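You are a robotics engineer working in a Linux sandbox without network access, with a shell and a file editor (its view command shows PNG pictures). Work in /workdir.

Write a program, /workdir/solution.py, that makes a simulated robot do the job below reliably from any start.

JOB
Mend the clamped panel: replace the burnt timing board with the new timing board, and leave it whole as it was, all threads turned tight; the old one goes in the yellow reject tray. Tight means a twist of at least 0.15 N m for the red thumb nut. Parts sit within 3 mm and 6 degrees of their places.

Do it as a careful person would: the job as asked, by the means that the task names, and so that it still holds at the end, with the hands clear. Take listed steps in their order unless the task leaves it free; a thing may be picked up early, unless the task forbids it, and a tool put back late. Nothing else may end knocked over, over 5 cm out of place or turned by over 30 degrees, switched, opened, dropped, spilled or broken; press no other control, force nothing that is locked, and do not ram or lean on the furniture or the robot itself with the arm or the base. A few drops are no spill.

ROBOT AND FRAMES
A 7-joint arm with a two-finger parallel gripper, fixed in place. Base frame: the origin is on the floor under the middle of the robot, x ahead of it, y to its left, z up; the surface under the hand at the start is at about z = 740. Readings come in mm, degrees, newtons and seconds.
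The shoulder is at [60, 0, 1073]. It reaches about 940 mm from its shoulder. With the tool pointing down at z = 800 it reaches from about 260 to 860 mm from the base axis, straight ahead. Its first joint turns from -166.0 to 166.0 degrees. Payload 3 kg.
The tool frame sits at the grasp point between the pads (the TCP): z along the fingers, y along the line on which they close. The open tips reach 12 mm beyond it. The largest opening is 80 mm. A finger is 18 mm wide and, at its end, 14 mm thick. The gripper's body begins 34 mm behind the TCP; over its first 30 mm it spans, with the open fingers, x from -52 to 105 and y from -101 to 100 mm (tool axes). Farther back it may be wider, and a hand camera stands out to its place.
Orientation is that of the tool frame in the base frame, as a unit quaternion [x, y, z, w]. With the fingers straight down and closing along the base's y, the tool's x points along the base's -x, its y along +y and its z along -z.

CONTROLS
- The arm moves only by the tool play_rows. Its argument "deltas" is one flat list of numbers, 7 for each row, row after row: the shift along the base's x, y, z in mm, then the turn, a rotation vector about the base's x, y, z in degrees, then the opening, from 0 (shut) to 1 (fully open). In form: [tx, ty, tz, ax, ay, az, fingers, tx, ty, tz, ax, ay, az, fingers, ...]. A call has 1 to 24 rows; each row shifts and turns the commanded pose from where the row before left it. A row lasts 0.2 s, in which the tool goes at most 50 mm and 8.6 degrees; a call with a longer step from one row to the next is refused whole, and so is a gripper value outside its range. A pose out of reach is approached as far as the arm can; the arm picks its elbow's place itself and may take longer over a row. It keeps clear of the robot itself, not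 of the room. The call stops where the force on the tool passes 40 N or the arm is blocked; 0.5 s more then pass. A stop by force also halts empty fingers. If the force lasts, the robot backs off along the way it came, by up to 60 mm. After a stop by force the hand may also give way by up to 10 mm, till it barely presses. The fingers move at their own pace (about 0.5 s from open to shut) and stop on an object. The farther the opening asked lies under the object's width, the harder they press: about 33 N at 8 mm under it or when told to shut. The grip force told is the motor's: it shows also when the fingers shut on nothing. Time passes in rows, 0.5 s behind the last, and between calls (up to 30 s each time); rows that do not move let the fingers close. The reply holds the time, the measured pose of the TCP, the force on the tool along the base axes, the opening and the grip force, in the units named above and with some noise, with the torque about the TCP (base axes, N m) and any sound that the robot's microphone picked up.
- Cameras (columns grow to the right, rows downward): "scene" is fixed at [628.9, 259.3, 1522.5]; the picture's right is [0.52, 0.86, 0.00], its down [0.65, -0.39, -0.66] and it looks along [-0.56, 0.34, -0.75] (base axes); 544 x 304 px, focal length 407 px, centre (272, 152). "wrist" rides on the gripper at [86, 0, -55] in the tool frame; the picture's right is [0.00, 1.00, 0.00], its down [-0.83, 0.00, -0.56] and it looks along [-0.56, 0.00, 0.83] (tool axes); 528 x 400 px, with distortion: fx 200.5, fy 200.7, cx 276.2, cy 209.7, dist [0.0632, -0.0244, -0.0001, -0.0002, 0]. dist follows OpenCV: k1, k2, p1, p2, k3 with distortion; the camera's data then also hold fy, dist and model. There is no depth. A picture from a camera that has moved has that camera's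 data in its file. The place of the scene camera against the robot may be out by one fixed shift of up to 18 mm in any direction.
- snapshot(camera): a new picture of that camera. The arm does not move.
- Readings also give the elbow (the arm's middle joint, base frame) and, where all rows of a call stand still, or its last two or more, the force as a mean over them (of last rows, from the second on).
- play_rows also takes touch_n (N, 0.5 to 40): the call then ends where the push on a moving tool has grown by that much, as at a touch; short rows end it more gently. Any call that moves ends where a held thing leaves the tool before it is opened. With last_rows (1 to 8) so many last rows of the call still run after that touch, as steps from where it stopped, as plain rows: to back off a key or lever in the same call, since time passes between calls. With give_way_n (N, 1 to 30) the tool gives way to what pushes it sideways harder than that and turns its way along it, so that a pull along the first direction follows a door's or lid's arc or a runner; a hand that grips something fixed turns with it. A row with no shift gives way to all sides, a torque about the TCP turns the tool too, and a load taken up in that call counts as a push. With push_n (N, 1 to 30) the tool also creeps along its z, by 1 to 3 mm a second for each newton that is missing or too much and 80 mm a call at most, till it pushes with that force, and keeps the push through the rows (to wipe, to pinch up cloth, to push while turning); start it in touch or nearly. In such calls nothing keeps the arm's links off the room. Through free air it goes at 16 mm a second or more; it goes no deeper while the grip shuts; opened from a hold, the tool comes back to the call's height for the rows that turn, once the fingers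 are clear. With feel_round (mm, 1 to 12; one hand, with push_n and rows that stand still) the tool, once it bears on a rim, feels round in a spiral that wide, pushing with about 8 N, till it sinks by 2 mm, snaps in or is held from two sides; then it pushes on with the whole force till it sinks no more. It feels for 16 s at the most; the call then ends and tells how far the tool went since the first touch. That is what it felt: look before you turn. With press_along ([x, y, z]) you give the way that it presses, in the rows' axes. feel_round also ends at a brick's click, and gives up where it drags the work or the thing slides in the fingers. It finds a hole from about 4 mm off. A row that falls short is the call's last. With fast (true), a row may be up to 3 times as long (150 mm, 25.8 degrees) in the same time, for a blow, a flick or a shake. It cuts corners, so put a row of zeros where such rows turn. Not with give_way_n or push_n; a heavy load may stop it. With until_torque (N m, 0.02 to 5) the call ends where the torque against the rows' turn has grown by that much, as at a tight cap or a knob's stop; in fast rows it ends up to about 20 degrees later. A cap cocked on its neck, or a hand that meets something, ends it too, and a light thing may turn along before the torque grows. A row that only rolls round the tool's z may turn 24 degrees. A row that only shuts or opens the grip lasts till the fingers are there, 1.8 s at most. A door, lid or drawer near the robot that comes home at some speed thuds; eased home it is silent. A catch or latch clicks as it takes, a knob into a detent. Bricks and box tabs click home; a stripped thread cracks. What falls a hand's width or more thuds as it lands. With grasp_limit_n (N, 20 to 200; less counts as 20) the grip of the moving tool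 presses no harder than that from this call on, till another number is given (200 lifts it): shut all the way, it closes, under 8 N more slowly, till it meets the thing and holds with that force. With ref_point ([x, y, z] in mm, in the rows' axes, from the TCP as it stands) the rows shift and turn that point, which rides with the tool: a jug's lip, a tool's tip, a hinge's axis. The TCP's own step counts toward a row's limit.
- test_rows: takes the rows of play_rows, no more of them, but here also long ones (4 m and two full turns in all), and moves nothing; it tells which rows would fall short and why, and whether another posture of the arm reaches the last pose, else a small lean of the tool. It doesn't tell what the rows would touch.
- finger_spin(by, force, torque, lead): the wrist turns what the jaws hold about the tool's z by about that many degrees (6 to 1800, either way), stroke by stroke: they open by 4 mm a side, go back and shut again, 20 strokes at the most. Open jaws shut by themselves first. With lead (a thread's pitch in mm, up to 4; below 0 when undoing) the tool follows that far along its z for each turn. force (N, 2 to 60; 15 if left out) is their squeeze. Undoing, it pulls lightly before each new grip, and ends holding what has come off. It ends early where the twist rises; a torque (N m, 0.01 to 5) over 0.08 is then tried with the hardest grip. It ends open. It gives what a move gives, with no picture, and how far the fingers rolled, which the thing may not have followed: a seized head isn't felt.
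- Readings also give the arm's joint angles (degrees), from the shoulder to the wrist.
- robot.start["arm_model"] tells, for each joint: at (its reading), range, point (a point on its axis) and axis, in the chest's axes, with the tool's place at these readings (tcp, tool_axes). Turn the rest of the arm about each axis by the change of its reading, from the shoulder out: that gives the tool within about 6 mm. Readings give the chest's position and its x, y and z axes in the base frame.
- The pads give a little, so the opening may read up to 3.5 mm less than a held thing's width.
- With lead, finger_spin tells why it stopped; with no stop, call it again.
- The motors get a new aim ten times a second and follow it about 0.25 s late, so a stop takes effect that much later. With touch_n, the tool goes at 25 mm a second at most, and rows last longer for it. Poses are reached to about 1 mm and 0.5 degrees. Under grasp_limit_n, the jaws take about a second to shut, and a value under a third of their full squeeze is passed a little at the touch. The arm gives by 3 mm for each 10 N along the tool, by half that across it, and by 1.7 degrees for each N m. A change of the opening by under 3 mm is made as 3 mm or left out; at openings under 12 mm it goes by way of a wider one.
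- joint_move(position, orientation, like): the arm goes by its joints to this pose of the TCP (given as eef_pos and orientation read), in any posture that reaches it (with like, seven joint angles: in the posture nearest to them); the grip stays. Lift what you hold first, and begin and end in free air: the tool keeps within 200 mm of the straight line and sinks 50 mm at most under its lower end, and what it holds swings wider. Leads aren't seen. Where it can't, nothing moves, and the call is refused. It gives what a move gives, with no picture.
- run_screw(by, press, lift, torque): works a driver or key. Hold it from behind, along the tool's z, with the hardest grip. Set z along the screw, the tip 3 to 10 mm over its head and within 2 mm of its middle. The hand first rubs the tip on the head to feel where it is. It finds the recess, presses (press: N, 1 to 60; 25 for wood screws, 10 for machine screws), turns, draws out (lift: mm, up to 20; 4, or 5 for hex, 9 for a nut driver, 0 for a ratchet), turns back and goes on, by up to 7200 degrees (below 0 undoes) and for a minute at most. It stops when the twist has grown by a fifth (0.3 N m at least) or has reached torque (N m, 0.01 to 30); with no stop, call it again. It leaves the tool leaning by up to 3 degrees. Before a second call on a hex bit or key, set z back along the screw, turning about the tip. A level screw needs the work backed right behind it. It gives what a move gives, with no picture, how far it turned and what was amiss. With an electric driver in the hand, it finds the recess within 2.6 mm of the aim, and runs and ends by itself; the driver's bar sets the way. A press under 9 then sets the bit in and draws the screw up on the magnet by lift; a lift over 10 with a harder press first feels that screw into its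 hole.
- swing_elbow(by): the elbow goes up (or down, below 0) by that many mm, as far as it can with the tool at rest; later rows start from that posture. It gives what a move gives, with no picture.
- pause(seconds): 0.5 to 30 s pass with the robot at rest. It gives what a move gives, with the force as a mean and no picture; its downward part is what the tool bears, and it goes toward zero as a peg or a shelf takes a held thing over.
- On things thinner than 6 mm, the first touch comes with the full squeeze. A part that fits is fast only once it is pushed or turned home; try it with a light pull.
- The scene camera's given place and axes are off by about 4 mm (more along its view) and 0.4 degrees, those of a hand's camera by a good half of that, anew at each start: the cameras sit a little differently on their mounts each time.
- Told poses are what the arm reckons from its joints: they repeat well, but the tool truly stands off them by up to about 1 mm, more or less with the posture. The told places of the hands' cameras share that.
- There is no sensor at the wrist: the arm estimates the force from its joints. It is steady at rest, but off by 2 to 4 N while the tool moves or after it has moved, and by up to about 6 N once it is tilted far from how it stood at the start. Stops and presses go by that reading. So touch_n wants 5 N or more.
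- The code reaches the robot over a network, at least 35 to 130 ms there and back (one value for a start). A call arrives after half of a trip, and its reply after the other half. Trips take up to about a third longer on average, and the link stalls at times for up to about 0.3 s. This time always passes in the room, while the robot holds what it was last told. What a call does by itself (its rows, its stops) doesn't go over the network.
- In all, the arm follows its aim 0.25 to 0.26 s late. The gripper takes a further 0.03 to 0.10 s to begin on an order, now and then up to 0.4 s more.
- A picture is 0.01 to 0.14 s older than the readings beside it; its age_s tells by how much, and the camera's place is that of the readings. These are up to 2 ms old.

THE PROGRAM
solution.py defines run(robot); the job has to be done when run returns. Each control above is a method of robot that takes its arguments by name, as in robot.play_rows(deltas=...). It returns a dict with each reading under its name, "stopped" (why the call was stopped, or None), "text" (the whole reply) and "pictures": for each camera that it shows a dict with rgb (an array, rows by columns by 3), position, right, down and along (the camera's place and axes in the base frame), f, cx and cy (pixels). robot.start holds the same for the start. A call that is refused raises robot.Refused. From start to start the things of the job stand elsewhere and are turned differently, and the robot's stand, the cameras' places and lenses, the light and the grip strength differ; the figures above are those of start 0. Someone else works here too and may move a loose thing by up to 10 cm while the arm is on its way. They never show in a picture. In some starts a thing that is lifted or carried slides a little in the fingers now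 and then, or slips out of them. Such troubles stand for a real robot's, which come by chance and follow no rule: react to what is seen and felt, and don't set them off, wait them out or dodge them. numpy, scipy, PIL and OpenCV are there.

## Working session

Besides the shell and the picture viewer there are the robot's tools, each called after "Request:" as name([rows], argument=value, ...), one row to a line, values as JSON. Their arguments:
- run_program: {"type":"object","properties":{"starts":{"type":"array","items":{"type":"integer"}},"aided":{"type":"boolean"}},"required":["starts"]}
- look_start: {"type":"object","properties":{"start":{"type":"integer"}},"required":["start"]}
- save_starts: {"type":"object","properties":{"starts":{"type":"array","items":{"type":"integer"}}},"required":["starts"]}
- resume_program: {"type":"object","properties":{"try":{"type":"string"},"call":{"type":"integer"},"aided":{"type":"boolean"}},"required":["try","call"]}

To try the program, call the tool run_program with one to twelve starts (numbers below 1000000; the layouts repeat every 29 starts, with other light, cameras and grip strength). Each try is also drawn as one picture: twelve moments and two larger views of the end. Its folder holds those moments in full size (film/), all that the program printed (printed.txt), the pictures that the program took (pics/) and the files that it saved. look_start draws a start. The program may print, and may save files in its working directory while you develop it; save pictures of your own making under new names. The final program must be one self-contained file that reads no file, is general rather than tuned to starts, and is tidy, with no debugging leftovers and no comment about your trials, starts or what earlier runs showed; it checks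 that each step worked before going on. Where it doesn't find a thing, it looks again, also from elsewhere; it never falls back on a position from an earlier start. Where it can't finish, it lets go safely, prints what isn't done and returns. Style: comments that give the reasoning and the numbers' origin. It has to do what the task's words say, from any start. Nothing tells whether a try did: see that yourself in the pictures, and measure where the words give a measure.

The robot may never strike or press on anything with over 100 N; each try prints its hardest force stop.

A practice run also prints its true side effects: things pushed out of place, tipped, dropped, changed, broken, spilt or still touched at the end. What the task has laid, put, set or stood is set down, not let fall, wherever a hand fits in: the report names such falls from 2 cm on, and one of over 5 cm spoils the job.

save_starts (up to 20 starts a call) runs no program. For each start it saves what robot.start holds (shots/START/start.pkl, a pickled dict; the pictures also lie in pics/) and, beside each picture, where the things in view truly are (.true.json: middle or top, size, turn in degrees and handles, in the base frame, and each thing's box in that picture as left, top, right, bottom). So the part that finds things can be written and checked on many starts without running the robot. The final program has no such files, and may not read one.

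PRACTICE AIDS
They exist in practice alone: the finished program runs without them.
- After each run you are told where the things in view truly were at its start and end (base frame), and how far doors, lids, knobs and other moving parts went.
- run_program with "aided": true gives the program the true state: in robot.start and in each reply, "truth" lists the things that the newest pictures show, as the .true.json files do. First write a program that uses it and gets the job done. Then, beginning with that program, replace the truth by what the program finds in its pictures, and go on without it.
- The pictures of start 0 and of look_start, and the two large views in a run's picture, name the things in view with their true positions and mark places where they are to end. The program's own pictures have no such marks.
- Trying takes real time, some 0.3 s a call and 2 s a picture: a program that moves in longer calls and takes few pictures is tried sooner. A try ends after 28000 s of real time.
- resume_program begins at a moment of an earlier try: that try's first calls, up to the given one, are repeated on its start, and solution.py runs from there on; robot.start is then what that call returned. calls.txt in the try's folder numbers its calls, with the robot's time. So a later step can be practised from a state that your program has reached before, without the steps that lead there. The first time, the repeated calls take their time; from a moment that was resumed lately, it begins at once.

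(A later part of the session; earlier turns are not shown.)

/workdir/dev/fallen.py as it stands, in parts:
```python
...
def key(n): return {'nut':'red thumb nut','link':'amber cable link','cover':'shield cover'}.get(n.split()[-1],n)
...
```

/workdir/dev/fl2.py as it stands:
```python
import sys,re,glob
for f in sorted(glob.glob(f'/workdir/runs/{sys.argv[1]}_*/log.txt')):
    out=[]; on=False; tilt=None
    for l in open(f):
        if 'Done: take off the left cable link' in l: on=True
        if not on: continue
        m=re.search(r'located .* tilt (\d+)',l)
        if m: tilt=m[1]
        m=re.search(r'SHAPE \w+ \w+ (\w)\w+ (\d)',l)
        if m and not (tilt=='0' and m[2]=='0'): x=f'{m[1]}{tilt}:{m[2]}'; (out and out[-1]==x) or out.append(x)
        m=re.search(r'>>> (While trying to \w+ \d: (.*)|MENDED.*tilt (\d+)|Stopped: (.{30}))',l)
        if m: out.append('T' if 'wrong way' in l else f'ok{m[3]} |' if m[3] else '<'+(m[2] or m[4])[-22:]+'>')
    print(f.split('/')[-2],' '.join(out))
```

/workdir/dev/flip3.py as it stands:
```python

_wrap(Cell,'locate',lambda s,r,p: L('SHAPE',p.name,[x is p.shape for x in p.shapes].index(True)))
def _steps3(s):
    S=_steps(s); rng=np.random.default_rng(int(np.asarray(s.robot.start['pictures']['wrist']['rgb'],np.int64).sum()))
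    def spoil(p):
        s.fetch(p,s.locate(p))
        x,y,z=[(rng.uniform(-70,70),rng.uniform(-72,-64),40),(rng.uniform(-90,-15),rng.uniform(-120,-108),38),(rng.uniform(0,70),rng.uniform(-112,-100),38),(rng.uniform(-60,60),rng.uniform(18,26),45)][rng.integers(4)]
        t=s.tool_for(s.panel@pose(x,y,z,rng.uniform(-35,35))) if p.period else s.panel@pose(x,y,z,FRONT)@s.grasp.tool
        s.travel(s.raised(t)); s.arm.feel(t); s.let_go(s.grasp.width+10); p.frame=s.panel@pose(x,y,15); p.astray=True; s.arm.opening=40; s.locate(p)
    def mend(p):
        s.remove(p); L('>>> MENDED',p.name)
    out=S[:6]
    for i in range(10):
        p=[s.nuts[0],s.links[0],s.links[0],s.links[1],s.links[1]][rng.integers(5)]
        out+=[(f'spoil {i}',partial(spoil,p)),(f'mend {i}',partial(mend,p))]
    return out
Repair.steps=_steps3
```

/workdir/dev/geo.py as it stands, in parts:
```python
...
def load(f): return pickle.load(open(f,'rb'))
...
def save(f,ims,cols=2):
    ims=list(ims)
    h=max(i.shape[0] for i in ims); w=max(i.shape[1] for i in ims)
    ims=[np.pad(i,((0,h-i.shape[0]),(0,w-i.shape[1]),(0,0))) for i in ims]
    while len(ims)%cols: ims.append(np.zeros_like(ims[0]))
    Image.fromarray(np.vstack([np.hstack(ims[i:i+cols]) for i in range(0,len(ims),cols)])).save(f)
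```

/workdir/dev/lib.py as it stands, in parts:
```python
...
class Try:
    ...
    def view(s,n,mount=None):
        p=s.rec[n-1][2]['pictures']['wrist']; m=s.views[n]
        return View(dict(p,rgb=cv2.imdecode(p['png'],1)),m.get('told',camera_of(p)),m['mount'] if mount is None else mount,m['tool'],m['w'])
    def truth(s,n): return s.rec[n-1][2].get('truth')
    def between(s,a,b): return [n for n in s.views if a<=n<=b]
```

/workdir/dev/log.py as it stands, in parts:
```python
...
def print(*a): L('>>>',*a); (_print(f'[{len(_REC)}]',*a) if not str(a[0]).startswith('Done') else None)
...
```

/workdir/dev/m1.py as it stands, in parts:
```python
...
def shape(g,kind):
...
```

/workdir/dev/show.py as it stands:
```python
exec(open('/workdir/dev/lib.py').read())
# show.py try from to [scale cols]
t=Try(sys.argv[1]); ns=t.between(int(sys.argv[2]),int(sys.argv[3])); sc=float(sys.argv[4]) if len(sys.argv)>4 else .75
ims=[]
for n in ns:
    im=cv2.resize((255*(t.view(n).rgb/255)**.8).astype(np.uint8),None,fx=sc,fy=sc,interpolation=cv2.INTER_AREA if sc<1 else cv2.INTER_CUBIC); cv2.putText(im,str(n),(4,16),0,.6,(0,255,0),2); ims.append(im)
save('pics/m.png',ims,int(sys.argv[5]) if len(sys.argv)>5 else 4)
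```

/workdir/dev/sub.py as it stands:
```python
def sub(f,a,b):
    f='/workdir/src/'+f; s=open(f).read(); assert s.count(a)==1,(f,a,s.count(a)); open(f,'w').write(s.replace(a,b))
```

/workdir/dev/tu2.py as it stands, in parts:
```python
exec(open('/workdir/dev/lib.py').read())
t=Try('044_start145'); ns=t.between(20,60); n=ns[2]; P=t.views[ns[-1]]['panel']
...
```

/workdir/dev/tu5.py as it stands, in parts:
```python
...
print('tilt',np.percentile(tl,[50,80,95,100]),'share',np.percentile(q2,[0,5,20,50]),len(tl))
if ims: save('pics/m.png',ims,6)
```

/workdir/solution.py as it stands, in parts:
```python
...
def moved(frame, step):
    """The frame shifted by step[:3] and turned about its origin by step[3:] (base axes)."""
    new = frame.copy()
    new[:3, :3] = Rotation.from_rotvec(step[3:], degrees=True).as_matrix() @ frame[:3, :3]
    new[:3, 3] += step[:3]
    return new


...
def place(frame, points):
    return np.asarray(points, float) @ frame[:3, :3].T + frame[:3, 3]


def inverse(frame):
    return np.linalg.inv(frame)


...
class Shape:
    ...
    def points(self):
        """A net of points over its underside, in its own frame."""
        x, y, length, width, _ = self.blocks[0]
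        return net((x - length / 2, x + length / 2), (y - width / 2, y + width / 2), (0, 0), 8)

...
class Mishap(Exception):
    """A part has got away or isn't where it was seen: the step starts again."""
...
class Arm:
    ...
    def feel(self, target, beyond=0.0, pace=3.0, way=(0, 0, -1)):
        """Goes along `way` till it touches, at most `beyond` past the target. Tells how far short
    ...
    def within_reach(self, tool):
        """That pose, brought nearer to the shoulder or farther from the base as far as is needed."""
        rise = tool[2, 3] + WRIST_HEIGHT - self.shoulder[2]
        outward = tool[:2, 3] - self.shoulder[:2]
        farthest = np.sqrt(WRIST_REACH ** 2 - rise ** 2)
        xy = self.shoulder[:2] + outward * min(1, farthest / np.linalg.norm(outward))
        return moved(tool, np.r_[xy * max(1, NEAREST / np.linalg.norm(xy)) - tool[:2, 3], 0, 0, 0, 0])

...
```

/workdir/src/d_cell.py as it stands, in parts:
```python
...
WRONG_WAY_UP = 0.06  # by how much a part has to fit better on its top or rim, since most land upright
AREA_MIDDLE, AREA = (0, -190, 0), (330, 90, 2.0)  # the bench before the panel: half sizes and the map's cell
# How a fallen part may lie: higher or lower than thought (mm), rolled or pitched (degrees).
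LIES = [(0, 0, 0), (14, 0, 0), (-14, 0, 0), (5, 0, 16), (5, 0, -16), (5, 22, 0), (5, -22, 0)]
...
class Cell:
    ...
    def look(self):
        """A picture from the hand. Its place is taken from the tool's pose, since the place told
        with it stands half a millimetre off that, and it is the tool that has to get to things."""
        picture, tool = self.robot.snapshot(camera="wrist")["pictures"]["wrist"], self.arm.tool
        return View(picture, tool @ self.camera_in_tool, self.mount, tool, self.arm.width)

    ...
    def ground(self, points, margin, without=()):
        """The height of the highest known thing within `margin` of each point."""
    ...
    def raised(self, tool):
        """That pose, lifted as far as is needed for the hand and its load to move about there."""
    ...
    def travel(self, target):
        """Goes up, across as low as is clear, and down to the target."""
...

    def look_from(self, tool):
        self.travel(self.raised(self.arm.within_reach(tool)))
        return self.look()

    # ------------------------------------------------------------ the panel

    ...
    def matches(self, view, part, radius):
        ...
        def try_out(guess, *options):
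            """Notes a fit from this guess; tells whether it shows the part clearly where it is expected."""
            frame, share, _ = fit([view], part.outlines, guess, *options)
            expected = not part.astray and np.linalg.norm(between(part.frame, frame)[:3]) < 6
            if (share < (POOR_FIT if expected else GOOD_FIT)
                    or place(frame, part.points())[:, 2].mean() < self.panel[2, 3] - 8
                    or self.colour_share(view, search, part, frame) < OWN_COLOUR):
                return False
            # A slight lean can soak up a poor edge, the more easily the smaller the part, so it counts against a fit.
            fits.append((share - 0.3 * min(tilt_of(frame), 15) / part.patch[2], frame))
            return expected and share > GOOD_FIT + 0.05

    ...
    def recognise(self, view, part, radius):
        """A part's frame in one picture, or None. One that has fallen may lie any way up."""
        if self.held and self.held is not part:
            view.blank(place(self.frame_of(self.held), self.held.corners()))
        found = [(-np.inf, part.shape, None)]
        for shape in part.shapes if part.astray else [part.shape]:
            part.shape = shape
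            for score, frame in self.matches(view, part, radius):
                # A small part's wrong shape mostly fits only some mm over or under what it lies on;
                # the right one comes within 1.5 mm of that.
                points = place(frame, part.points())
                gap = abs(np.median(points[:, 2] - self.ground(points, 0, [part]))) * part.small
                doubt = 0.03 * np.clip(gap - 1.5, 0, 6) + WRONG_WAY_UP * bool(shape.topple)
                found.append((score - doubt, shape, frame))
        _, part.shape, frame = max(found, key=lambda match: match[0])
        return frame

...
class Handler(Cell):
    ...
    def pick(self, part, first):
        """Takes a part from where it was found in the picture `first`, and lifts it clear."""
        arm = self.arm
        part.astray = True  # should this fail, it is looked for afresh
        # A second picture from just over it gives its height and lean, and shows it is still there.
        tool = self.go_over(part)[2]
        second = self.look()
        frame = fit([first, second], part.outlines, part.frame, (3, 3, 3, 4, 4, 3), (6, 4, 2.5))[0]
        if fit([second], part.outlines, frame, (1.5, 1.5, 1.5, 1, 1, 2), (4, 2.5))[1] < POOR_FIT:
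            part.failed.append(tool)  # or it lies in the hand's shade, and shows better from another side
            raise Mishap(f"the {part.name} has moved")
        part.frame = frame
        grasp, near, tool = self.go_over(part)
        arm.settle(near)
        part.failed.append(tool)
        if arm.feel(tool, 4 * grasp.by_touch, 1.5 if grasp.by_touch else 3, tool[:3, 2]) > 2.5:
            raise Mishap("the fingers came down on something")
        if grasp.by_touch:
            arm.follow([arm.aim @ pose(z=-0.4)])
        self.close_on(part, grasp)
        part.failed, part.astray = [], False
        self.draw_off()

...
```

```bash
cd /workdir; python - <<'EOF'
exec(open('dev/sub.py').read())
sub('d_cell.py','''AREA_MIDDLE, AREA =''','''# The instruction board slopes up from 130 mm behind the panel's studs, and shows pictures of the parts.
# Up to these y of the panel's frame a part is believed, and the hand goes to look.
PARTS_END, LOOKS_END = 100.0, 65.0
AREA_MIDDLE, AREA =''')
sub('d_cell.py','''    def look_from(self, tool):
        self.travel(self.raised(self.arm.within_reach(tool)))
''','''    def look_from(self, tool):
        beyond = max(0, (inverse(self.panel) @ tool)[1, 3] - LOOKS_END)
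        tool = moved(tool, np.r_[-beyond * self.panel[:3, 1], 0, 0, 0])
        self.travel(self.raised(self.arm.within_reach(tool)))
''')
sub('d_cell.py','''                    or place(frame, part.points())[:, 2].mean() < self.panel[2, 3] - 8
''','''                    or place(frame, part.points())[:, 2].mean() < self.panel[2, 3] - 8
                    or (inverse(self.panel) @ frame)[1, 3] > PARTS_END
''')
sub('d_cell.py','''        if arm.feel(tool, 4 * grasp.by_touch, 1.5 if grasp.by_touch else 3, tool[:3, 2]) > 2.5:
            raise Mishap("the fingers came down on something")
        if grasp.by_touch:
''','''        short = arm.feel(tool, 4 * grasp.by_touch, 1.5 if grasp.by_touch else 3, tool[:3, 2])
        if short > min(1.5 + len(part.failed), 5):  # after vain tries, a shallow hold has to do
            raise Mishap("the fingers came down on something")
        if grasp.by_touch or short > 2.5:
''')
EOF
dev/mk.sh; cat dev/flip3.py >> solution.py; sed -i 's/^def print(\*a): L(.>>>.,\*a); .*/def print(*a): L(">>>",*a)/' solution.py
```

```text
(no output)
```

Request:
run_program(starts=[232,234,236], aided=true)

```text
start 232: the program ran to its end; ended at 852 s after 564 calls; force stops 0; side effects: none; picture: runs/053_start232/film.png
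truly, at the start (base frame, mm): new timing board middle [318.0, 466.0, 761.0], turned -12.0 degrees; shield cover middle [80.0, 591.0, 789.0], turned 0.0 degrees; red thumb nut middle [33.0, 613.0, 797.0], turned 0.0 degrees; red thumb nut middle [127.0, 613.0, 797.0], turned 0.0 degrees; yellow reject tray top [320.0, 633.0, 744.0], turned 180.0 degrees; board rest middle [318.0, 466.0, 749.0], turned -12.0 degrees; small brown carton left bottom flap middle [530.0, 443.0, 748.0], turned to 0.0 degrees (shut 90.0, open 0.0); small brown carton front bottom flap middle [565.0, 439.0, 742.0], turned to 0.0 degrees (shut 90.0, open 0.0); small brown carton left wall middle [530.0, 523.0, 748.0], turned to 2.0 degrees (shut 90.0, open 0.0); small brown carton middle [565.0, 523.0, 742.0], turned 0.0 degrees; small brown carton left top flap middle [530.0, 603.0, 748.0], turned to 0.0 degrees (shut 90.0, open 0.0)
truly, at the end (base frame, mm): new timing board middle [318.0, 466.0, 761.0], turned -12.0 degrees; shield cover middle [7.0, 452.0, 755.0], turned 0.0 degrees; amber cable link middle [138.0, 446.0, 744.0], turned -90.0 degrees; amber cable link middle [102.0, 653.0, 775.0], turned -1.0 degrees; red thumb nut middle [-19.0, 386.0, 747.0], turned -41.0 degrees; red thumb nut middle [42.0, 387.0, 747.0], turned 22.0 degrees; burnt timing board middle [80.0, 603.0, 775.0], turned 0.0 degrees; yellow reject tray top [320.0, 633.0, 744.0], turned 180.0 degrees; yellow reject tray middle [320.0, 633.0, 751.0], turned 0.0 degrees; board rest middle [318.0, 466.0, 749.0], turned -12.0 degrees; timing board leaflet middle [155.0, 863.0, 873.0], turned 2.0 degrees; small brown carton left top flap middle [530.0, 603.0, 748.0], turned to 0.0 degrees (shut 90.0, open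 0.0); timing board box middle [515.0, 708.0, 754.0], turned 3.0 degrees; small brown carton left wall middle [530.0, 523.0, 748.0], turned to 2.0 degrees (shut 90.0, open 0.0); small brown carton left bottom flap middle [530.0, 443.0, 748.0], turned to 0.0 degrees (shut 90.0, open 0.0); fuse box middle [550.0, 798.0, 751.0], turned -4.0 degrees
truly, parts that move: small brown carton left bottom flap turns from 90 (shut) to 0 (open) degrees: 0 at the start, 0 to 0 on the way, 0 at the end; small brown carton front bottom flap turns from 90 (shut) to 0 (open) degrees: 0 at the start, 0 to 0 on the way, 0 at the end; small brown carton left wall turns from 90 (shut) to 0 (open) degrees: 2 at the start, 2 to 2 on the way, 2 at the end; small brown carton left top flap turns from 90 (shut) to 0 (open) degrees: 0 at the start, 0 to 0 on the way, 0 at the end; small brown carton front top flap turns from 90 (shut) to 0 (open) degrees: 0 at the start, 0 to 0 on the way, 0 at the end
end

start 234: the program ran to its end; ended at 664 s after 415 calls; force stops 0; side effects: none; picture: runs/053_start234/film.png
truly, at the start (base frame, mm): new timing board middle [647.0, 212.0, 761.0], turned -13.0 degrees; shield cover middle [546.0, 503.0, 789.0], turned -45.0 degrees; amber cable link middle [511.0, 511.0, 780.0], turned -45.0 degrees; amber cable link middle [554.0, 469.0, 780.0], turned -45.0 degrees; red thumb nut middle [528.0, 552.0, 797.0], turned -45.0 degrees; red thumb nut middle [594.0, 485.0, 797.0], turned -45.0 degrees; yellow reject tray top [745.0, 363.0, 744.0], turned 135.0 degrees
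truly, at the end (base frame, mm): new timing board middle [647.0, 212.0, 761.0], turned -13.0 degrees; shield cover middle [395.0, 457.0, 755.0], turned -45.0 degrees; amber cable link middle [475.0, 419.0, 752.0], turned 90.0 degrees; amber cable link middle [456.0, 387.0, 744.0], turned -45.0 degrees; red thumb nut middle [330.0, 429.0, 747.0], turned -92.0 degrees; red thumb nut middle [372.0, 386.0, 747.0], turned -112.0 degrees; burnt timing board middle [554.0, 511.0, 775.0], turned -45.0 degrees; yellow reject tray top [745.0, 363.0, 744.0], turned 135.0 degrees; clear lens middle [445.0, 711.0, 755.0], turned 135.0 degrees; clear lens middle [477.0, 743.0, 755.0], turned 135.0 degrees; clear lens middle [414.0, 742.0, 755.0], turned 135.0 degrees; yellow reject tray middle [745.0, 363.0, 751.0], turned -45.0 degrees; board rest middle [647.0, 212.0, 749.0], turned -13.0 degrees; clear lens middle [446.0, 774.0, 755.0], turned 135.0 degrees; push rivet middle [509.0, 775.0, 751.0], turned 135.0 degrees; clear lens middle [383.0, 774.0, 755.0], turned 135.0 degrees
truly, parts that move: small brown carton left bottom flap turns from 90 (shut) to 0 (open) degrees: 0 at the start, 0 to 0 on the way, 0 at the end; small brown carton left wall turns from 90 (shut) to 0 (open) degrees: 2 at the start, 2 to 2 on the way, 2 at the end; small brown carton left top flap turns from 90 (shut) to 0 (open) degrees: 0 at the start, 0 to 0 on the way, 0 at the end; small brown carton front bottom flap turns from 90 (shut) to 0 (open) degrees: 0 at the start, 0 to 0 on the way, 0 at the end; small brown carton front top flap turns from 90 (shut) to 0 (open) degrees: 0 at the start, 0 to 0 on the way, 0 at the end
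end

start 236: the program ran to its end; ended at 482 s after 287 calls; force stops 0; side effects: none; picture: runs/053_start236/film.png
truly, at the start (base frame, mm): new timing board middle [175.0, 417.0, 761.0], turned -18.0 degrees; shield cover middle [30.0, 591.0, 789.0], turned 0.0 degrees; amber cable link middle [0.0, 573.0, 780.0], turned 0.0 degrees; amber cable link middle [60.0, 573.0, 780.0], turned 0.0 degrees; red thumb nut middle [-17.0, 613.0, 797.0], turned 0.0 degrees; red thumb nut middle [77.0, 613.0, 797.0], turned 0.0 degrees; yellow reject tray top [270.0, 633.0, 744.0], turned 180.0 degrees; small brown carton left bottom flap middle [480.0, 443.0, 748.0], turned to 0.0 degrees (shut 90.0, open 0.0); small brown carton front bottom flap middle [515.0, 439.0, 742.0], turned to 0.0 degrees (shut 90.0, open 0.0); board rest middle [175.0, 417.0, 749.0], turned -18.0 degrees; small brown carton left wall middle [480.0, 523.0, 748.0], turned to 2.0 degrees (shut 90.0, open 0.0); small brown carton middle [515.0, 523.0, 742.0], turned 0.0 degrees; small brown carton left top flap middle [480.0, 603.0, 748.0], turned to 0.0 degrees (shut 90.0, open 0.0)
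truly, at the end (base frame, mm): new timing board middle [175.0, 417.0, 761.0], turned -18.0 degrees; shield cover middle [-42.0, 452.0, 755.0], turned 0.0 degrees; amber cable link middle [34.0, 492.0, 754.0], turned 88.0 degrees; amber cable link middle [49.0, 448.0, 744.0], turned 0.0 degrees; red thumb nut middle [-68.0, 386.0, 747.0], turned -42.0 degrees; red thumb nut middle [-9.0, 387.0, 747.0], turned -29.0 degrees; burnt timing board middle [30.0, 603.0, 775.0], turned 0.0 degrees; yellow reject tray top [270.0, 633.0, 744.0], turned 180.0 degrees; board rest middle [175.0, 417.0, 749.0], turned -18.0 degrees; clear lens middle [-188.0, 668.0, 755.0], turned 180.0 degrees; clear lens middle [-232.0, 668.0, 755.0], turned 180.0 degrees; clear lens middle [-188.0, 713.0, 755.0], turned 180.0 degrees; clear lens middle [-232.0, 713.0, 755.0], turned 180.0 degrees; push rivet middle [-188.0, 758.0, 751.0], turned 180.0 degrees; yellow reject tray middle [270.0, 633.0, 751.0], turned 0.0 degrees
truly, parts that move: small brown carton left bottom flap turns from 90 (shut) to 0 (open) degrees: 0 at the start, 0 to 0 on the way, 0 at the end; small brown carton front bottom flap turns from 90 (shut) to 0 (open) degrees: 0 at the start, 0 to 0 on the way, 0 at the end; small brown carton left wall turns from 90 (shut) to 0 (open) degrees: 2 at the start, 2 to 2 on the way, 2 at the end; small brown carton left top flap turns from 90 (shut) to 0 (open) degrees: 0 at the start, 0 to 0 on the way, 0 at the end; small brown carton front top flap turns from 90 (shut) to 0 (open) degrees: 0 at the start, 0 to 0 on the way, 0 at the end
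end
```

```bash
cd /workdir; python dev/fl2.py 053; grep TRUTH runs/053_*/log.txt | sed 's/.*start//; s/.log.*TRUTH//' | python -c "
import sys
for l in sys.stdin: print(l[:3],[x for x in eval(l[3:]) if 'link' in x[0]])"; python - <<'EOF'
exec(open('/workdir/dev/lib.py').read())
import re
ims=[]
for nm in ('053_start232','053_start234','053_start236'):
  t=Try(nm); txt=open(f'runs/{nm}/log.txt').read(); a=int(re.findall(r'\[(\d+) \d+s\] (?:holds|>>> While)',txt)[-1])
  for n in t.between(a+3,999)[:4]:
    im=cv2.resize((255*(t.view(n).rgb/255)**.8).astype(np.uint8),None,fx=.7,fy=.7,interpolation=cv2.INTER_AREA); cv2.putText(im,nm[-3:]+':'+str(n),(4,16),0,.6,(0,255,0),2); ims.append(im)
save('pics/m.png',ims,4)
EOF
```

```text
053_start232 l33:0 l180:1 T l17:0 l35:0 n180:1 T n17:0 l180:1 T l180:1 T <ed out of the fingers.> <t cable link wasn't fo>
053_start234 l49:0 n90:2 T n180:1 T l38:0 < cable link wasn't fou>
053_start236 l36:0 < cable link wasn't fou>
232 [(' link', [58.0, -167.0, 3.0], 0), (' link', [22.0, 40.0, 34.0], 90)]
234 [(' link', [9.0, -131.0, 12.0], 136), (' link', [18.0, -167.0, 4.0], 0)]
236 [(' link', [3.0, -121.0, 14.0], 138), (' link', [18.0, -165.0, 4.0], 0)]
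```

View /workdir/pics/m.png

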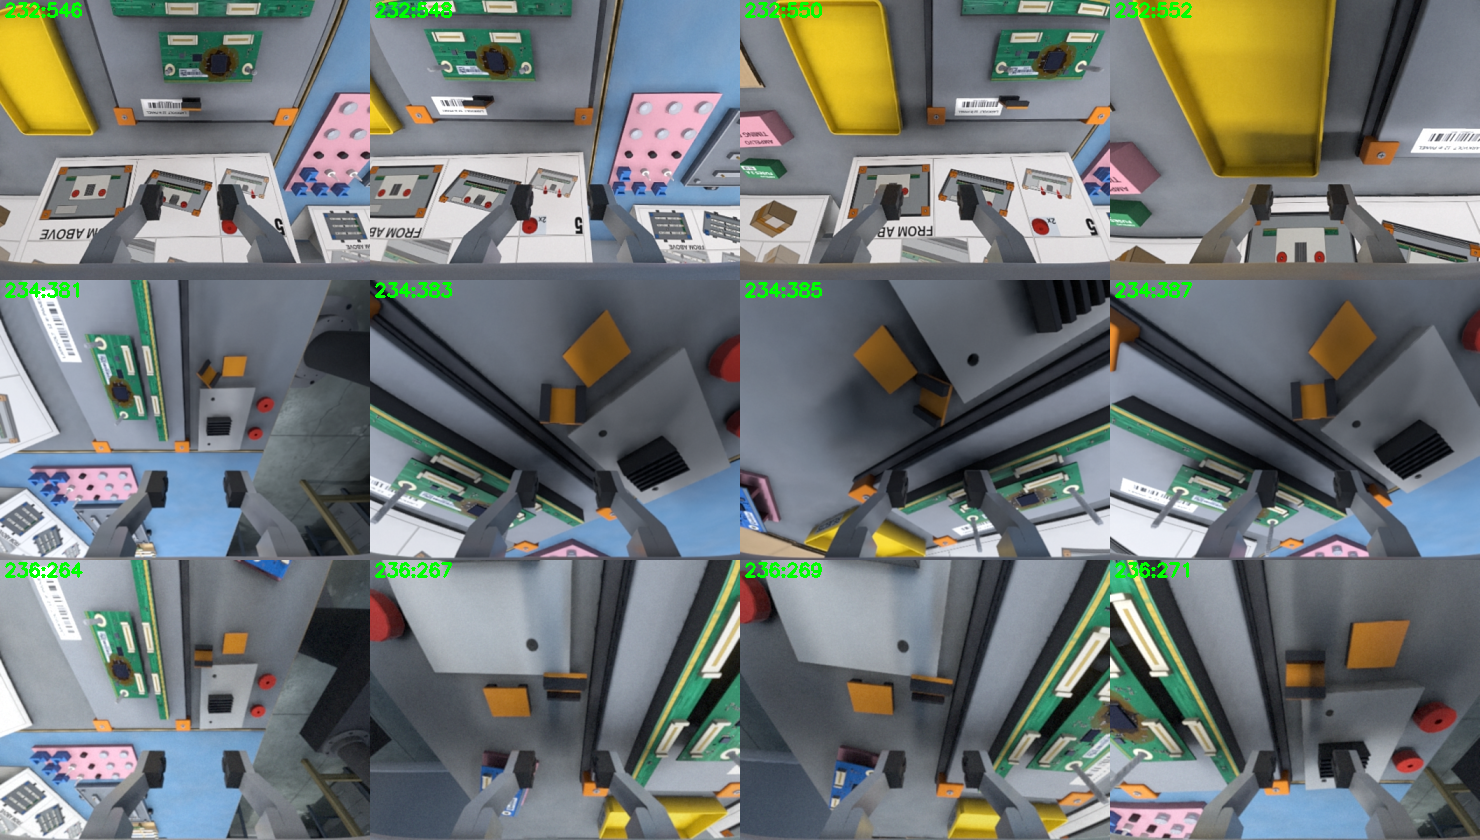

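```bash
cd /workdir; cat > dev/tu12.py <<'EOF'
src=open('/workdir/dev/tu6.py').read().split('J=jobs_of')[0]; exec(src)
J=[]
for name,lo,hi in (('053_start234',381,400),('053_start236',264,280),('052_start244',240,300),('052_start239',400,420)):
    t=Try(name)
    for n in t.between(lo,hi):
        V=t.views[n]; T=[x for x in t.truth(n) or [] if 'link' in x['name'] and 'centre' in x and 110<x['tilt']<160]
        if not T or np.linalg.norm(V['tool'][:3,3]-T[0]['centre'])>110: continue
        part=min(('left cable link','right cable link'),key=lambda p:np.linalg.norm(V['parts'][p][:3,3]-T[0]['centre']))
        J.append(dict(run=name,n=n,part=part,pic=t.rec[n-1][2]['pictures']['wrist'],V=V,x=T[0]))
J=J[::2]
if os.environ.get('STEEP'): LIES+=[(5,0,45),(5,0,-45),(5,45,0),(5,-45,0)]
from multiprocessing import Pool
R=Pool(2).map(two,J); pickle.dump(R,open('/workdir/dev/tu12.pkl','wb'))
for d in R:
    M=d['M']; out=[]
    for i in range(3):
        m=M[M[:,0]==i] if len(M) else M
        if len(m):
            sh=m[:,1]+0.3*np.minimum(m[:,2],15)/[31,26,31][i]; k=np.argmax(sh); out.append('%d: q%.2f t%.0f g%.0f e%.0f'%(i,sh[k],m[k,2],-m[k,3],np.hypot(*m[k,5:7])))
    print(d['run'][-3:],d['n'],d['tilt'],' | '.join(out))
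EOF
python dev/tu12.py > /tmp/a.txt; STEEP=1 python dev/tu12.py > /tmp/b.txt; paste -d'#' /tmp/a.txt <(cut -d' ' -f4- /tmp/b.txt) | cut -c1-190
```

```text
234 383 136 0: q0.72 t59 g-6 e19 | 1: q0.80 t39 g8 e0 | 2: q0.60 t37 g2 e4#0: q0.72 t59 g-6 e19 | 1: q0.80 t39 g8 e0 | 2: q0.60 t37 g2 e4
234 387 136 0: q0.75 t56 g-4 e16 | 1: q0.90 t39 g8 e0#0: q0.75 t56 g-4 e16 | 1: q0.90 t39 g8 e0 | 2: q0.63 t40 g2 e4
234 393 136 1: q0.84 t43 g10 e1 | 2: q0.57 t9 g10 e13#0: q0.62 t47 g-5 e15 | 1: q0.84 t43 g10 e1 | 2: q0.57 t9 g10 e13
236 267 138 #
236 271 138 0: q0.65 t37 g1 e9 | 1: q0.84 t42 g5 e0 | 2: q0.73 t5 g18 e18#0: q0.68 t45 g11 e3 | 1: q0.88 t42 g5 e0 | 2: q0.73 t5 g18 e18
236 277 138 #
244 240 130 0: q0.70 t42 g0 e11 | 1: q0.76 t7 g-4 e3 | 2: q0.67 t20 g-7 e5#0: q0.70 t42 g0 e11 | 1: q0.76 t7 g-4 e3 | 2: q0.70 t45 g4 e12
244 248 130 0: q0.72 t40 g-3 e14 | 1: q0.68 t7 g-8 e1 | 2: q0.67 t10 g-7 e3#0: q0.72 t40 g-3 e14 | 1: q0.68 t7 g-8 e1 | 2: q0.73 t45 g4 e12
244 258 130 0: q0.72 t42 g-2 e14 | 1: q0.72 t7 g-6 e1 | 2: q0.70 t27 g7 e8#0: q0.72 t42 g-2 e14 | 1: q0.72 t7 g-6 e1 | 2: q0.70 t27 g7 e8
244 264 130 0: q0.72 t47 g-6 e17 | 1: q0.66 t10 g-6 e1 | 2: q0.63 t9 g23 e23#0: q0.72 t47 g-6 e17 | 1: q0.80 t59 g4 e2 | 2: q0.70 t34 g22 e24
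244 270 130 0: q0.70 t42 g-3 e14 | 1: q0.72 t11 g-5 e1 | 2: q0.67 t4 g-14 e10#0: q0.70 t42 g-3 e14 | 1: q0.72 t11 g-5 e1 | 2: q0.67 t4 g-14 e10
244 278 130 0: q0.68 t46 g1 e8 | 1: q0.75 t7 g3 e3 | 2: q0.67 t25 g9 e11#0: q0.68 t46 g1 e8 | 1: q0.75 t7 g3 e3 | 2: q0.67 t25 g9 e11
244 282 130 0: q0.70 t43 g-2 e13 | 1: q0.70 t9 g-5 e1 | 2: q0.63 t23 g10 e11#0: q0.70 t43 g-2 e13 | 1: q0.70 t9 g-5 e1 | 2: q0.70 t39 g17 e19
244 288 130 0: q0.78 t59 g-10 e8 | 1: q0.72 t36 g-1 e4 | 2: q0.87 t4 g30 e29#0: q0.78 t59 g-10 e8 | 1: q0.72 t36 g-1 e4 | 2: q0.87 t4 g30 e29
239 403 132 0: q0.75 t40 g-0 e12 | 1: q0.80 t48 g3 e1 | 2: q0.63 t27 g15 e13#0: q0.75 t40 g-0 e12 | 1: q0.80 t48 g3 e1 | 2: q0.63 t27 g15 e13
239 407 132 0: q0.65 t47 g2 e10 | 1: q0.72 t10 g11 e2 | 2: q0.57 t18 g18 e18#0: q0.65 t47 g2 e10 | 1: q0.82 t48 g3 e1 | 2: q0.60 t38 g20 e20
239 413 132 2: q0.57 t23 g5 e6#2: q0.57 t49 g-6 e14
239 420 132 1: q0.84 t49 g3 e1 | 2: q0.50 t28 g16 e14#0: q0.50 t48 g-7 e6 | 1: q0.84 t49 g3 e1 | 2: q0.60 t42 g21 e22
```

```bash
cd /workdir; cat > dev/tu13.py <<'EOF'
import pickle,numpy as np,itertools
ld=lambda f:[d for d in pickle.load(open('/workdir/dev/'+f,'rb')) if len(d['M'])]
D,E,F=ld('tu6.pkl'),ld('tu10.pkl'),ld('tu12.pkl')
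def ev(D,lim,capped=False):
    a=b=c=e=0
    for d in D:
        M=d['M']; L=np.array({'nut':[29,29,25],'link':[31,26,31]}[d['part']])[M[:,0].astype(int)]
        share=M[:,1]+0.3*(np.minimum(M[:,2],15) if capped else M[:,2])/L
        gap=np.where(M[:,2]<lim,abs(M[:,3]),np.maximum(-M[:,4],M[:,3]))
        s=share-0.3*np.minimum(M[:,2],15)/L-0.03*np.clip(gap-1.5,0,6)-0.06*(M[:,0]>0)
        m=M[np.argmax(s)]; w=int(m[0]); t=d['tilt']; want=0 if t<75 else 2 if t<100 else 1
        a+= want==0 and w>0; b+= want>0 and w==0; c+= want>0 and w>0 and w!=want
        e+= w==want and abs(m[2]-[t,180-t,abs(t-90)][w])>10
    return int(a),int(b),int(c),int(e)
for lim in (99,30,25,20,0): print(lim,ev(D,lim),ev(E,lim),ev(F,lim,True),len(F))
EOF
python dev/tu13.py
```

```text
99 (6, 2, 8, 5) (0, 0, 0, 1) (0, 8, 2, 1) 16
30 (6, 2, 8, 6) (0, 0, 0, 1) (0, 6, 2, 1) 16
25 (6, 2, 7, 6) (0, 0, 0, 1) (0, 6, 2, 1) 16
20 (6, 2, 5, 6) (0, 0, 0, 1) (0, 6, 2, 1) 16
0 (7, 1, 5, 7) (0, 0, 0, 1) (0, 5, 2, 3) 16
```

```bash
cd /workdir; python - <<'EOF'
exec(open('dev/sub.py').read())
sub('d_cell.py','''                # A small part's wrong shape mostly fits only some mm over or under what it lies on;
                # the right one comes within 1.5 mm of that.
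                points = place(frame, part.points())
                gap = abs(np.median(points[:, 2] - self.ground(points, 0, [part]))) * part.small
                doubt = 0.03 * np.clip(gap - 1.5, 0, 6) + WRONG_WAY_UP * bool(shape.topple)
''','''                # A small part's wrong shape mostly fits only where it would hover, or reach into what
                # it lies on; the right one comes within 1.5 mm of that.
                points = place(frame, part.points())
                gaps = points[:, 2] - self.ground(points, 0, [part])
                misfit = np.clip(max(gaps.min(), -np.median(gaps)) - 1.5, 0, 6)
                doubt = 0.03 * misfit * part.small + WRONG_WAY_UP * bool(shape.topple)
''')
EOF
python dev/f10.py 2>&1 | grep -v "start61.*link"; awk 'length>120{print FILENAME": "FNR": "length}' src/*.py; cp -r src /tmp/src_053; dev/mk.sh; cat dev/flip3.py >> solution.py; sed -i 's/^def print(\*a): L(.>>>.,\*a); .*/def print(*a): L(">>>",*a)/' solution.py
```

```text
028_start11 333 left thumb nut [ 0.5  3.8  2.5 15.5]
028_start30 394 right thumb nut [ 0.5  0.6  2.5 15. ]
028_start36 314 left thumb nut [ 0.8  1.4  2.1 15.8]
028_start42 264 left cable link [ 1.6  2.8 81.9  2.4]
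034_start58 364 left cable link [ 1.4  1.5 71.4  2.7]
034_start58 430 left thumb nut [1.2 1.2 2.5 8.5]
034_start60 386 left thumb nut [1.9 5.9 1.3 3.3]
034_start61 179 left thumb nut [ 0.9 -1.2  2.7 13.5]
034_start67 438 right thumb nut [ 0.8  1.3  2.7 16. ]
link 71 median [0.97 1.   0.97 0.91] max [2.47 2.6  2.44 2.74]
nut 30 median [1.07 1.55 1.06 1.59] max [2.07 3.12 2.24 4.65]
```

Request:
run_program(starts=[234,236,241], aided=true)

```text
start 234: the program ran to its end; ended at 1323 s after 826 calls; force stops 0; side effects: none; picture: runs/054_start234/film.png
truly, at the start (base frame, mm): new timing board middle [647.0, 212.0, 761.0], turned -13.0 degrees; shield cover middle [546.0, 503.0, 789.0], turned -45.0 degrees; amber cable link middle [511.0, 511.0, 780.0], turned -45.0 degrees; amber cable link middle [554.0, 469.0, 780.0], turned -45.0 degrees; red thumb nut middle [528.0, 552.0, 797.0], turned -45.0 degrees; red thumb nut middle [594.0, 485.0, 797.0], turned -45.0 degrees; yellow reject tray top [745.0, 363.0, 744.0], turned 135.0 degrees
truly, at the end (base frame, mm): new timing board middle [647.0, 212.0, 761.0], turned -13.0 degrees; shield cover middle [488.0, 297.0, 755.0], turned -45.0 degrees; amber cable link middle [548.0, 419.0, 775.0], turned -47.0 degrees; amber cable link middle [459.0, 389.0, 744.0], turned 135.0 degrees; red thumb nut middle [331.0, 429.0, 747.0], turned -89.0 degrees; red thumb nut middle [372.0, 386.0, 747.0], turned -154.0 degrees; burnt timing board middle [554.0, 511.0, 775.0], turned -45.0 degrees; yellow reject tray top [745.0, 363.0, 744.0], turned 135.0 degrees; yellow reject tray middle [745.0, 363.0, 751.0], turned -45.0 degrees; board rest middle [647.0, 212.0, 749.0], turned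 -13.0 degrees; clear lens middle [445.0, 711.0, 755.0], turned 135.0 degrees; timing board leaflet middle [800.0, 599.0, 873.0], turned -49.0 degrees; clear lens middle [477.0, 743.0, 755.0], turned 135.0 degrees; clear lens middle [414.0, 742.0, 755.0], turned 135.0 degrees; clear lens middle [383.0, 774.0, 755.0], turned 135.0 degrees; pink parts mat middle [478.0, 806.0, 745.0], turned -45.0 degrees
truly, parts that move: small brown carton left bottom flap turns from 90 (shut) to 0 (open) degrees: 0 at the start, 0 to 0 on the way, 0 at the end; small brown carton left wall turns from 90 (shut) to 0 (open) degrees: 2 at the start, 2 to 2 on the way, 2 at the end; small brown carton left top flap turns from 90 (shut) to 0 (open) degrees: 0 at the start, 0 to 0 on the way, 0 at the end; small brown carton front bottom flap turns from 90 (shut) to 0 (open) degrees: 0 at the start, 0 to 0 on the way, 0 at the end; small brown carton front top flap turns from 90 (shut) to 0 (open) degrees: 0 at the start, 0 to 0 on the way, 0 at the end
end

start 236: the program ran to its end; ended at 298 s after 181 calls; force stops 0; side effects: none; picture: runs/054_start236/film.png
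truly, at the start (base frame, mm): new timing board middle [175.0, 417.0, 761.0], turned -18.0 degrees; shield cover middle [30.0, 591.0, 789.0], turned 0.0 degrees; amber cable link middle [0.0, 573.0, 780.0], turned 0.0 degrees; amber cable link middle [60.0, 573.0, 780.0], turned 0.0 degrees; red thumb nut middle [-17.0, 613.0, 797.0], turned 0.0 degrees; red thumb nut middle [77.0, 613.0, 797.0], turned 0.0 degrees; yellow reject tray top [270.0, 633.0, 744.0], turned 180.0 degrees; small brown carton left bottom flap middle [480.0, 443.0, 748.0], turned to 0.0 degrees (shut 90.0, open 0.0); small brown carton front bottom flap middle [515.0, 439.0, 742.0], turned to 0.0 degrees (shut 90.0, open 0.0); board rest middle [175.0, 417.0, 749.0], turned -18.0 degrees; small brown carton left wall middle [480.0, 523.0, 748.0], turned to 2.0 degrees (shut 90.0, open 0.0); small brown carton middle [515.0, 523.0, 742.0], turned 0.0 degrees; small brown carton left top flap middle [480.0, 603.0, 748.0], turned to 0.0 degrees (shut 90.0, open 0.0)
truly, at the end (base frame, mm): new timing board middle [175.0, 417.0, 761.0], turned -18.0 degrees; shield cover middle [30.0, 591.0, 788.0], turned 0.0 degrees; red thumb nut middle [-70.0, 387.0, 747.0], turned -45.0 degrees; red thumb nut middle [-38.0, 463.0, 747.0], turned -59.0 degrees; yellow reject tray top [270.0, 633.0, 744.0], turned 180.0 degrees; board rest middle [175.0, 417.0, 749.0], turned -18.0 degrees; clear lens middle [-188.0, 668.0, 755.0], turned 180.0 degrees; yellow reject tray middle [270.0, 633.0, 751.0], turned 0.0 degrees; clear lens middle [-188.0, 713.0, 755.0], turned 180.0 degrees; clear lens middle [-232.0, 668.0, 755.0], turned 180.0 degrees; clear lens middle [-232.0, 713.0, 755.0], turned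 180.0 degrees; push rivet middle [-188.0, 758.0, 751.0], turned 180.0 degrees; timing board leaflet middle [122.0, 874.0, 873.0], turned -13.0 degrees; clear lens middle [-276.0, 668.0, 755.0], turned 180.0 degrees; push rivet middle [-232.0, 758.0, 751.0], turned 180.0 degrees; clear lens middle [-276.0, 713.0, 755.0], turned 180.0 degrees
truly, parts that move: small brown carton left bottom flap turns from 90 (shut) to 0 (open) degrees: 0 at the start, 0 to 0 on the way, 0 at the end; small brown carton front bottom flap turns from 90 (shut) to 0 (open) degrees: 0 at the start, 0 to 0 on the way, 0 at the end; small brown carton left wall turns from 90 (shut) to 0 (open) degrees: 2 at the start, 2 to 2 on the way, 2 at the end; small brown carton left top flap turns from 90 (shut) to 0 (open) degrees: 0 at the start, 0 to 0 on the way, 0 at the end; small brown carton front top flap turns from 90 (shut) to 0 (open) degrees: 0 at the start, 0 to 0 on the way, 0 at the end
end

start 241: the program ran to its end; ended at 581 s after 342 calls; force stops 0; side effects: none; picture: runs/054_start241/film.png
truly, at the start (base frame, mm): new timing board middle [399.0, 568.0, 761.0], turned 20.0 degrees; shield cover middle [130.0, 691.0, 789.0], turned 0.0 degrees; red thumb nut middle [83.0, 713.0, 797.0], turned 0.0 degrees; red thumb nut middle [177.0, 713.0, 797.0], turned 0.0 degrees; yellow reject tray top [370.0, 733.0, 744.0], turned 180.0 degrees; board rest middle [399.0, 568.0, 749.0], turned 20.0 degrees; small brown carton left bottom flap middle [580.0, 543.0, 748.0], turned to 0.0 degrees (shut 90.0, open 0.0); small brown carton front bottom flap middle [615.0, 539.0, 742.0], turned to 0.0 degrees (shut 90.0, open 0.0); small brown carton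 left wall middle [580.0, 623.0, 748.0], turned to 2.0 degrees (shut 90.0, open 0.0); small brown carton middle [615.0, 623.0, 742.0], turned 0.0 degrees; yellow reject tray middle [370.0, 733.0, 751.0], turned 0.0 degrees
truly, at the end (base frame, mm): new timing board middle [399.0, 568.0, 761.0], turned 20.0 degrees; shield cover middle [258.0, 535.0, 755.0], turned 91.0 degrees; amber cable link middle [190.0, 549.0, 744.0], turned 0.0 degrees; amber cable link middle [84.0, 611.0, 755.0], turned 0.0 degrees; red thumb nut middle [32.0, 486.0, 747.0], turned -67.0 degrees; red thumb nut middle [92.0, 487.0, 747.0], turned -37.0 degrees; burnt timing board middle [130.0, 702.0, 775.0], turned 0.0 degrees; yellow reject tray top [370.0, 733.0, 744.0], turned 180.0 degrees; yellow reject tray middle [370.0, 733.0, 751.0], turned 0.0 degrees; timing board leaflet middle [253.0, 1007.0, 873.0], turned -13.0 degrees; board rest middle [399.0, 568.0, 749.0], turned 20.0 degrees; timing board box middle [565.0, 808.0, 754.0], turned 3.0 degrees; small brown carton left top flap middle [580.0, 703.0, 748.0], turned to 0.0 degrees (shut 90.0, open 0.0); small brown carton left wall middle [580.0, 623.0, 748.0], turned to 2.0 degrees (shut 90.0, open 0.0); small brown carton front top flap middle [615.0, 707.0, 742.0], turned to 0.0 degrees (shut 90.0, open 0.0); small brown carton middle [615.0, 623.0, 742.0], turned 0.0 degrees
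truly, parts that move: small brown carton left bottom flap turns from 90 (shut) to 0 (open) degrees: 0 at the start, 0 to 0 on the way, 0 at the end; small brown carton front bottom flap turns from 90 (shut) to 0 (open) degrees: 0 at the start, 0 to 0 on the way, 0 at the end; small brown carton left wall turns from 90 (shut) to 0 (open) degrees: 2 at the start, 2 to 2 on the way, 2 at the end; small brown carton left top flap turns from 90 (shut) to 0 (open) degrees: 0 at the start, 0 to 0 on the way, 0 at the end; small brown carton front top flap turns from 90 (shut) to 0 (open) degrees: 0 at the start, 0 to 0 on the way, 0 at the end
end
```

```bash
cd /workdir; python dev/fl2.py 054; grep -v "      fit" runs/054_start236/log.txt | awk -F'[][ ]' '$2>=80' | grep -v "feel\|settled" | sed 's/  */ /g' | cut -c1-200 | tail -18; grep TRUTH runs/054_*/log.txt | sed 's/.*start//; s/.log.*TRUTH//' | python -c "
import sys
for l in sys.stdin: print(l[:3],[x for x in eval(l[3:]) if 'link' in x[0]])"; python dev/show.py 054_start236 160 181 0.8 4
```

```text
054_start234 l134:1 < fingers shut at 0 mm.> l134:1 T l12:0 <ame down on something.> l12:0 <ame down on something.> l12:0 <ame down on something.> l12:0 <ame down on something.> l12:0 <ame down on something.> l12:0 < fingers shut at 0 mm.> l18:0 <ame down on something.> l12:0 <ed out of the fingers.> l12:0 l41:0 l33:0 <ame down on something.> l33:0 <ed out of the fingers.> l180:1 T n90:2 T n180:1 T < cable link wasn't fou>
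054_start236 
054_start241 l130:0 <ame down on something.> l130:0 <ame down on something.> l130:1 < fingers shut at 0 mm.> <t cable link wasn't fo>
[99 161s] holds right thumb nut g 0 tilt 0 w 25.2 in [ 0. -0.2 15.5] sight [ 1.3 -0.2 15.5 -0. 0.3] TRUE in hand [-0.2 0.1 9.9] yaw 47 tilt 0
[104 172s] >>> Done: take off the right thumb nut
[106 175s] spots left thumb nut [[-100.0, -226.0], [-90.0, -192.0], [-54.0, -192.0]]
[172 282s] holds left thumb nut g 0 tilt 0 w 25.2 in [ 0. -0.3 15.5] sight [ 0.3 -0.3 15.3 -0. 0.6] TRUE in hand [-0. 0.1 9.7] yaw 45 tilt 0
[177 293s] >>> Done: take off the left thumb nut
[179 296s] spots shield cover []
[179 296s] TRUTH [('board', [145.0, -196.0, 21.0], 0), ('cover', [-0.0, -22.0, 48.0], 3), (' link', [-30.0, -40.0, 40.0], 0), (' link', [30.0, -40.0, 40.0], 0), ('b nut', [-100.0, -226.0, 7.0], 0), ('
[181 298s] >>> Stopped: there is no room to lay the shield cover down. Not done: take off the shield cover; take off the right cable link; take off the left cable link; spoil 0; mend 0; spoil 1; mend 
234 [(' link', [60.0, -79.0, 35.0], 90), (' link', [18.0, -163.0, 4.0], 0)]
236 [(' link', [-30.0, -40.0, 40.0], 0), (' link', [30.0, -40.0, 40.0], 0)]
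241 [(' link', [58.0, -164.0, 3.0], 0), (' link', [-47.0, -101.0, 14.0], 130)]
```

View /workdir/pics/m.png

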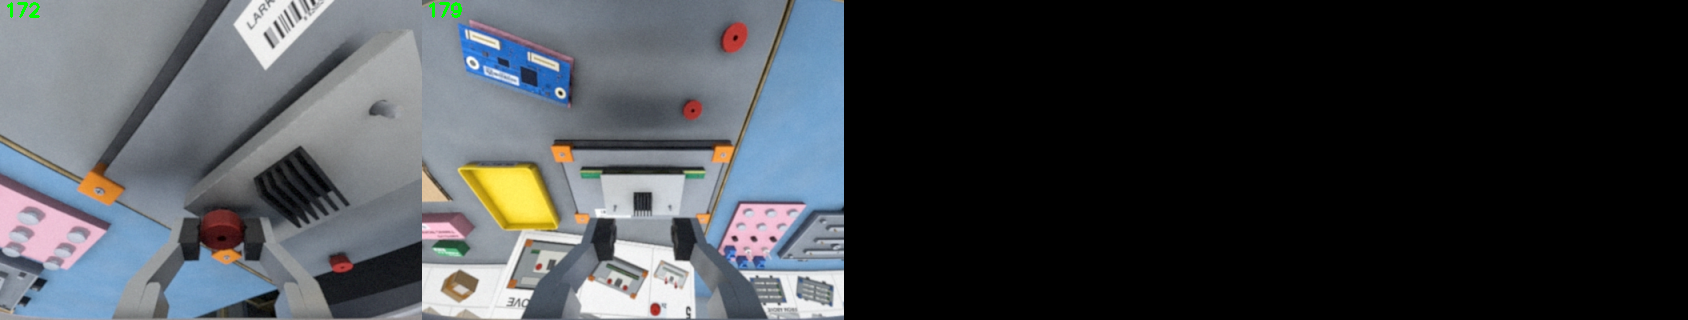

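```bash
cd /workdir; cat > dev/mv.py <<'EOF'
__name__='x'
exec(open('/workdir/dev/fallen.py').read())
N=0
for d in sorted(glob.glob('/workdir/runs/0[2-5]*/rec.pkl')):
    name=d.split('/')[-2]
    if int(name[:3])<28 or name[:3] in ('045','046','047','048','049'): continue
    try: t=Try(name); txt=open(d[:-7]+'log.txt').read()
    except Exception: continue
    if not t.views or not any(t.truth(n) for n in list(t.views)[:9]): continue
    N+=1; ok={}; bad=[int(m) for m in re.findall(r'\[(\d+) \d+s\] (?:>>> While|INJECT)',txt)]
    done=[(int(m[1]),m[2]) for m in re.finditer(r'\[(\d+) \d+s\] >>> Done: (.*)',txt)]
    for n in sorted(t.views):
        V=t.views[n]; TT=t.truth(n) or []
        for p,F in V['parts'].items():
            if F is None or p=='board rest': continue
            if p==V['held']: ok.pop(p,None); continue
            T=[x for x in TT if key(p) in x['name'] and 'centre' in x and ('tray' not in p or x['size'][2]>15)]
            c=place(F,(0,{'cover':-22,'board':-10}.get(p.split()[-1],0),0))[:2]
            if any(np.linalg.norm(c-x['centre'][:2])<8 for x in T): ok[p]=(n,c); continue
            if p in ok and np.linalg.norm(ok[p][1]-c)<3 and len(T)==(2 if p[:4] in('left','righ') else 1):
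                if not any(ok[p][0]-3<=b<=n+3 for b in bad):
                    I=inverse(V['panel']); x=min(T,key=lambda x:np.linalg.norm(c-x['centre'][:2]))
                    print(name,p,'between',ok[p][0],n,place(I,np.r_[c,740])[:2].round(),'->',[place(I,x['centre'])[:2].round().tolist() for x in T],'after:',([s for k,s in done if k<=ok[p][0]] or ['-'])[-1][:28])
                ok.pop(p)
print(N,'tries')
EOF
python dev/mv.py 2>&1 | sed 's/  */ /g' | cut -c1-170
```

```text
028_start42 right cable link between 216 235 [ 19. -165.] -> [[58.0, -163.0], [19.0, -234.0]] after: take off the right cable lin
043_start132 shield cover between 316 318 [ -74. -158.] -> [[-44.0, -154.0]] after: plug in the right cable link
044_start149 left cable link between 261 263 [ 250. -165.] -> [[329.0, -204.0], [-101.0, -166.0]] after: fit the new timing board
051_start210 left cable link between 304 312 [ -26. -120.] -> [[44.0, -130.0], [19.0, -163.0]] after: take off the right cable lin
051_start210 left cable link between 392 394 [ 34. -134.] -> [[42.0, -131.0], [-19.0, -164.0]] after: take off the right cable lin
052_start239 right cable link between 215 222 [ 18. -164.] -> [[58.0, -164.0], [15.0, -220.0]] after: take off the right cable lin
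054_start236 right thumb nut between 172 179 [ -40. -226.] -> [[-100.0, -226.0], [-68.0, -150.0]] after: take off the right thumb nut
99 tries
```

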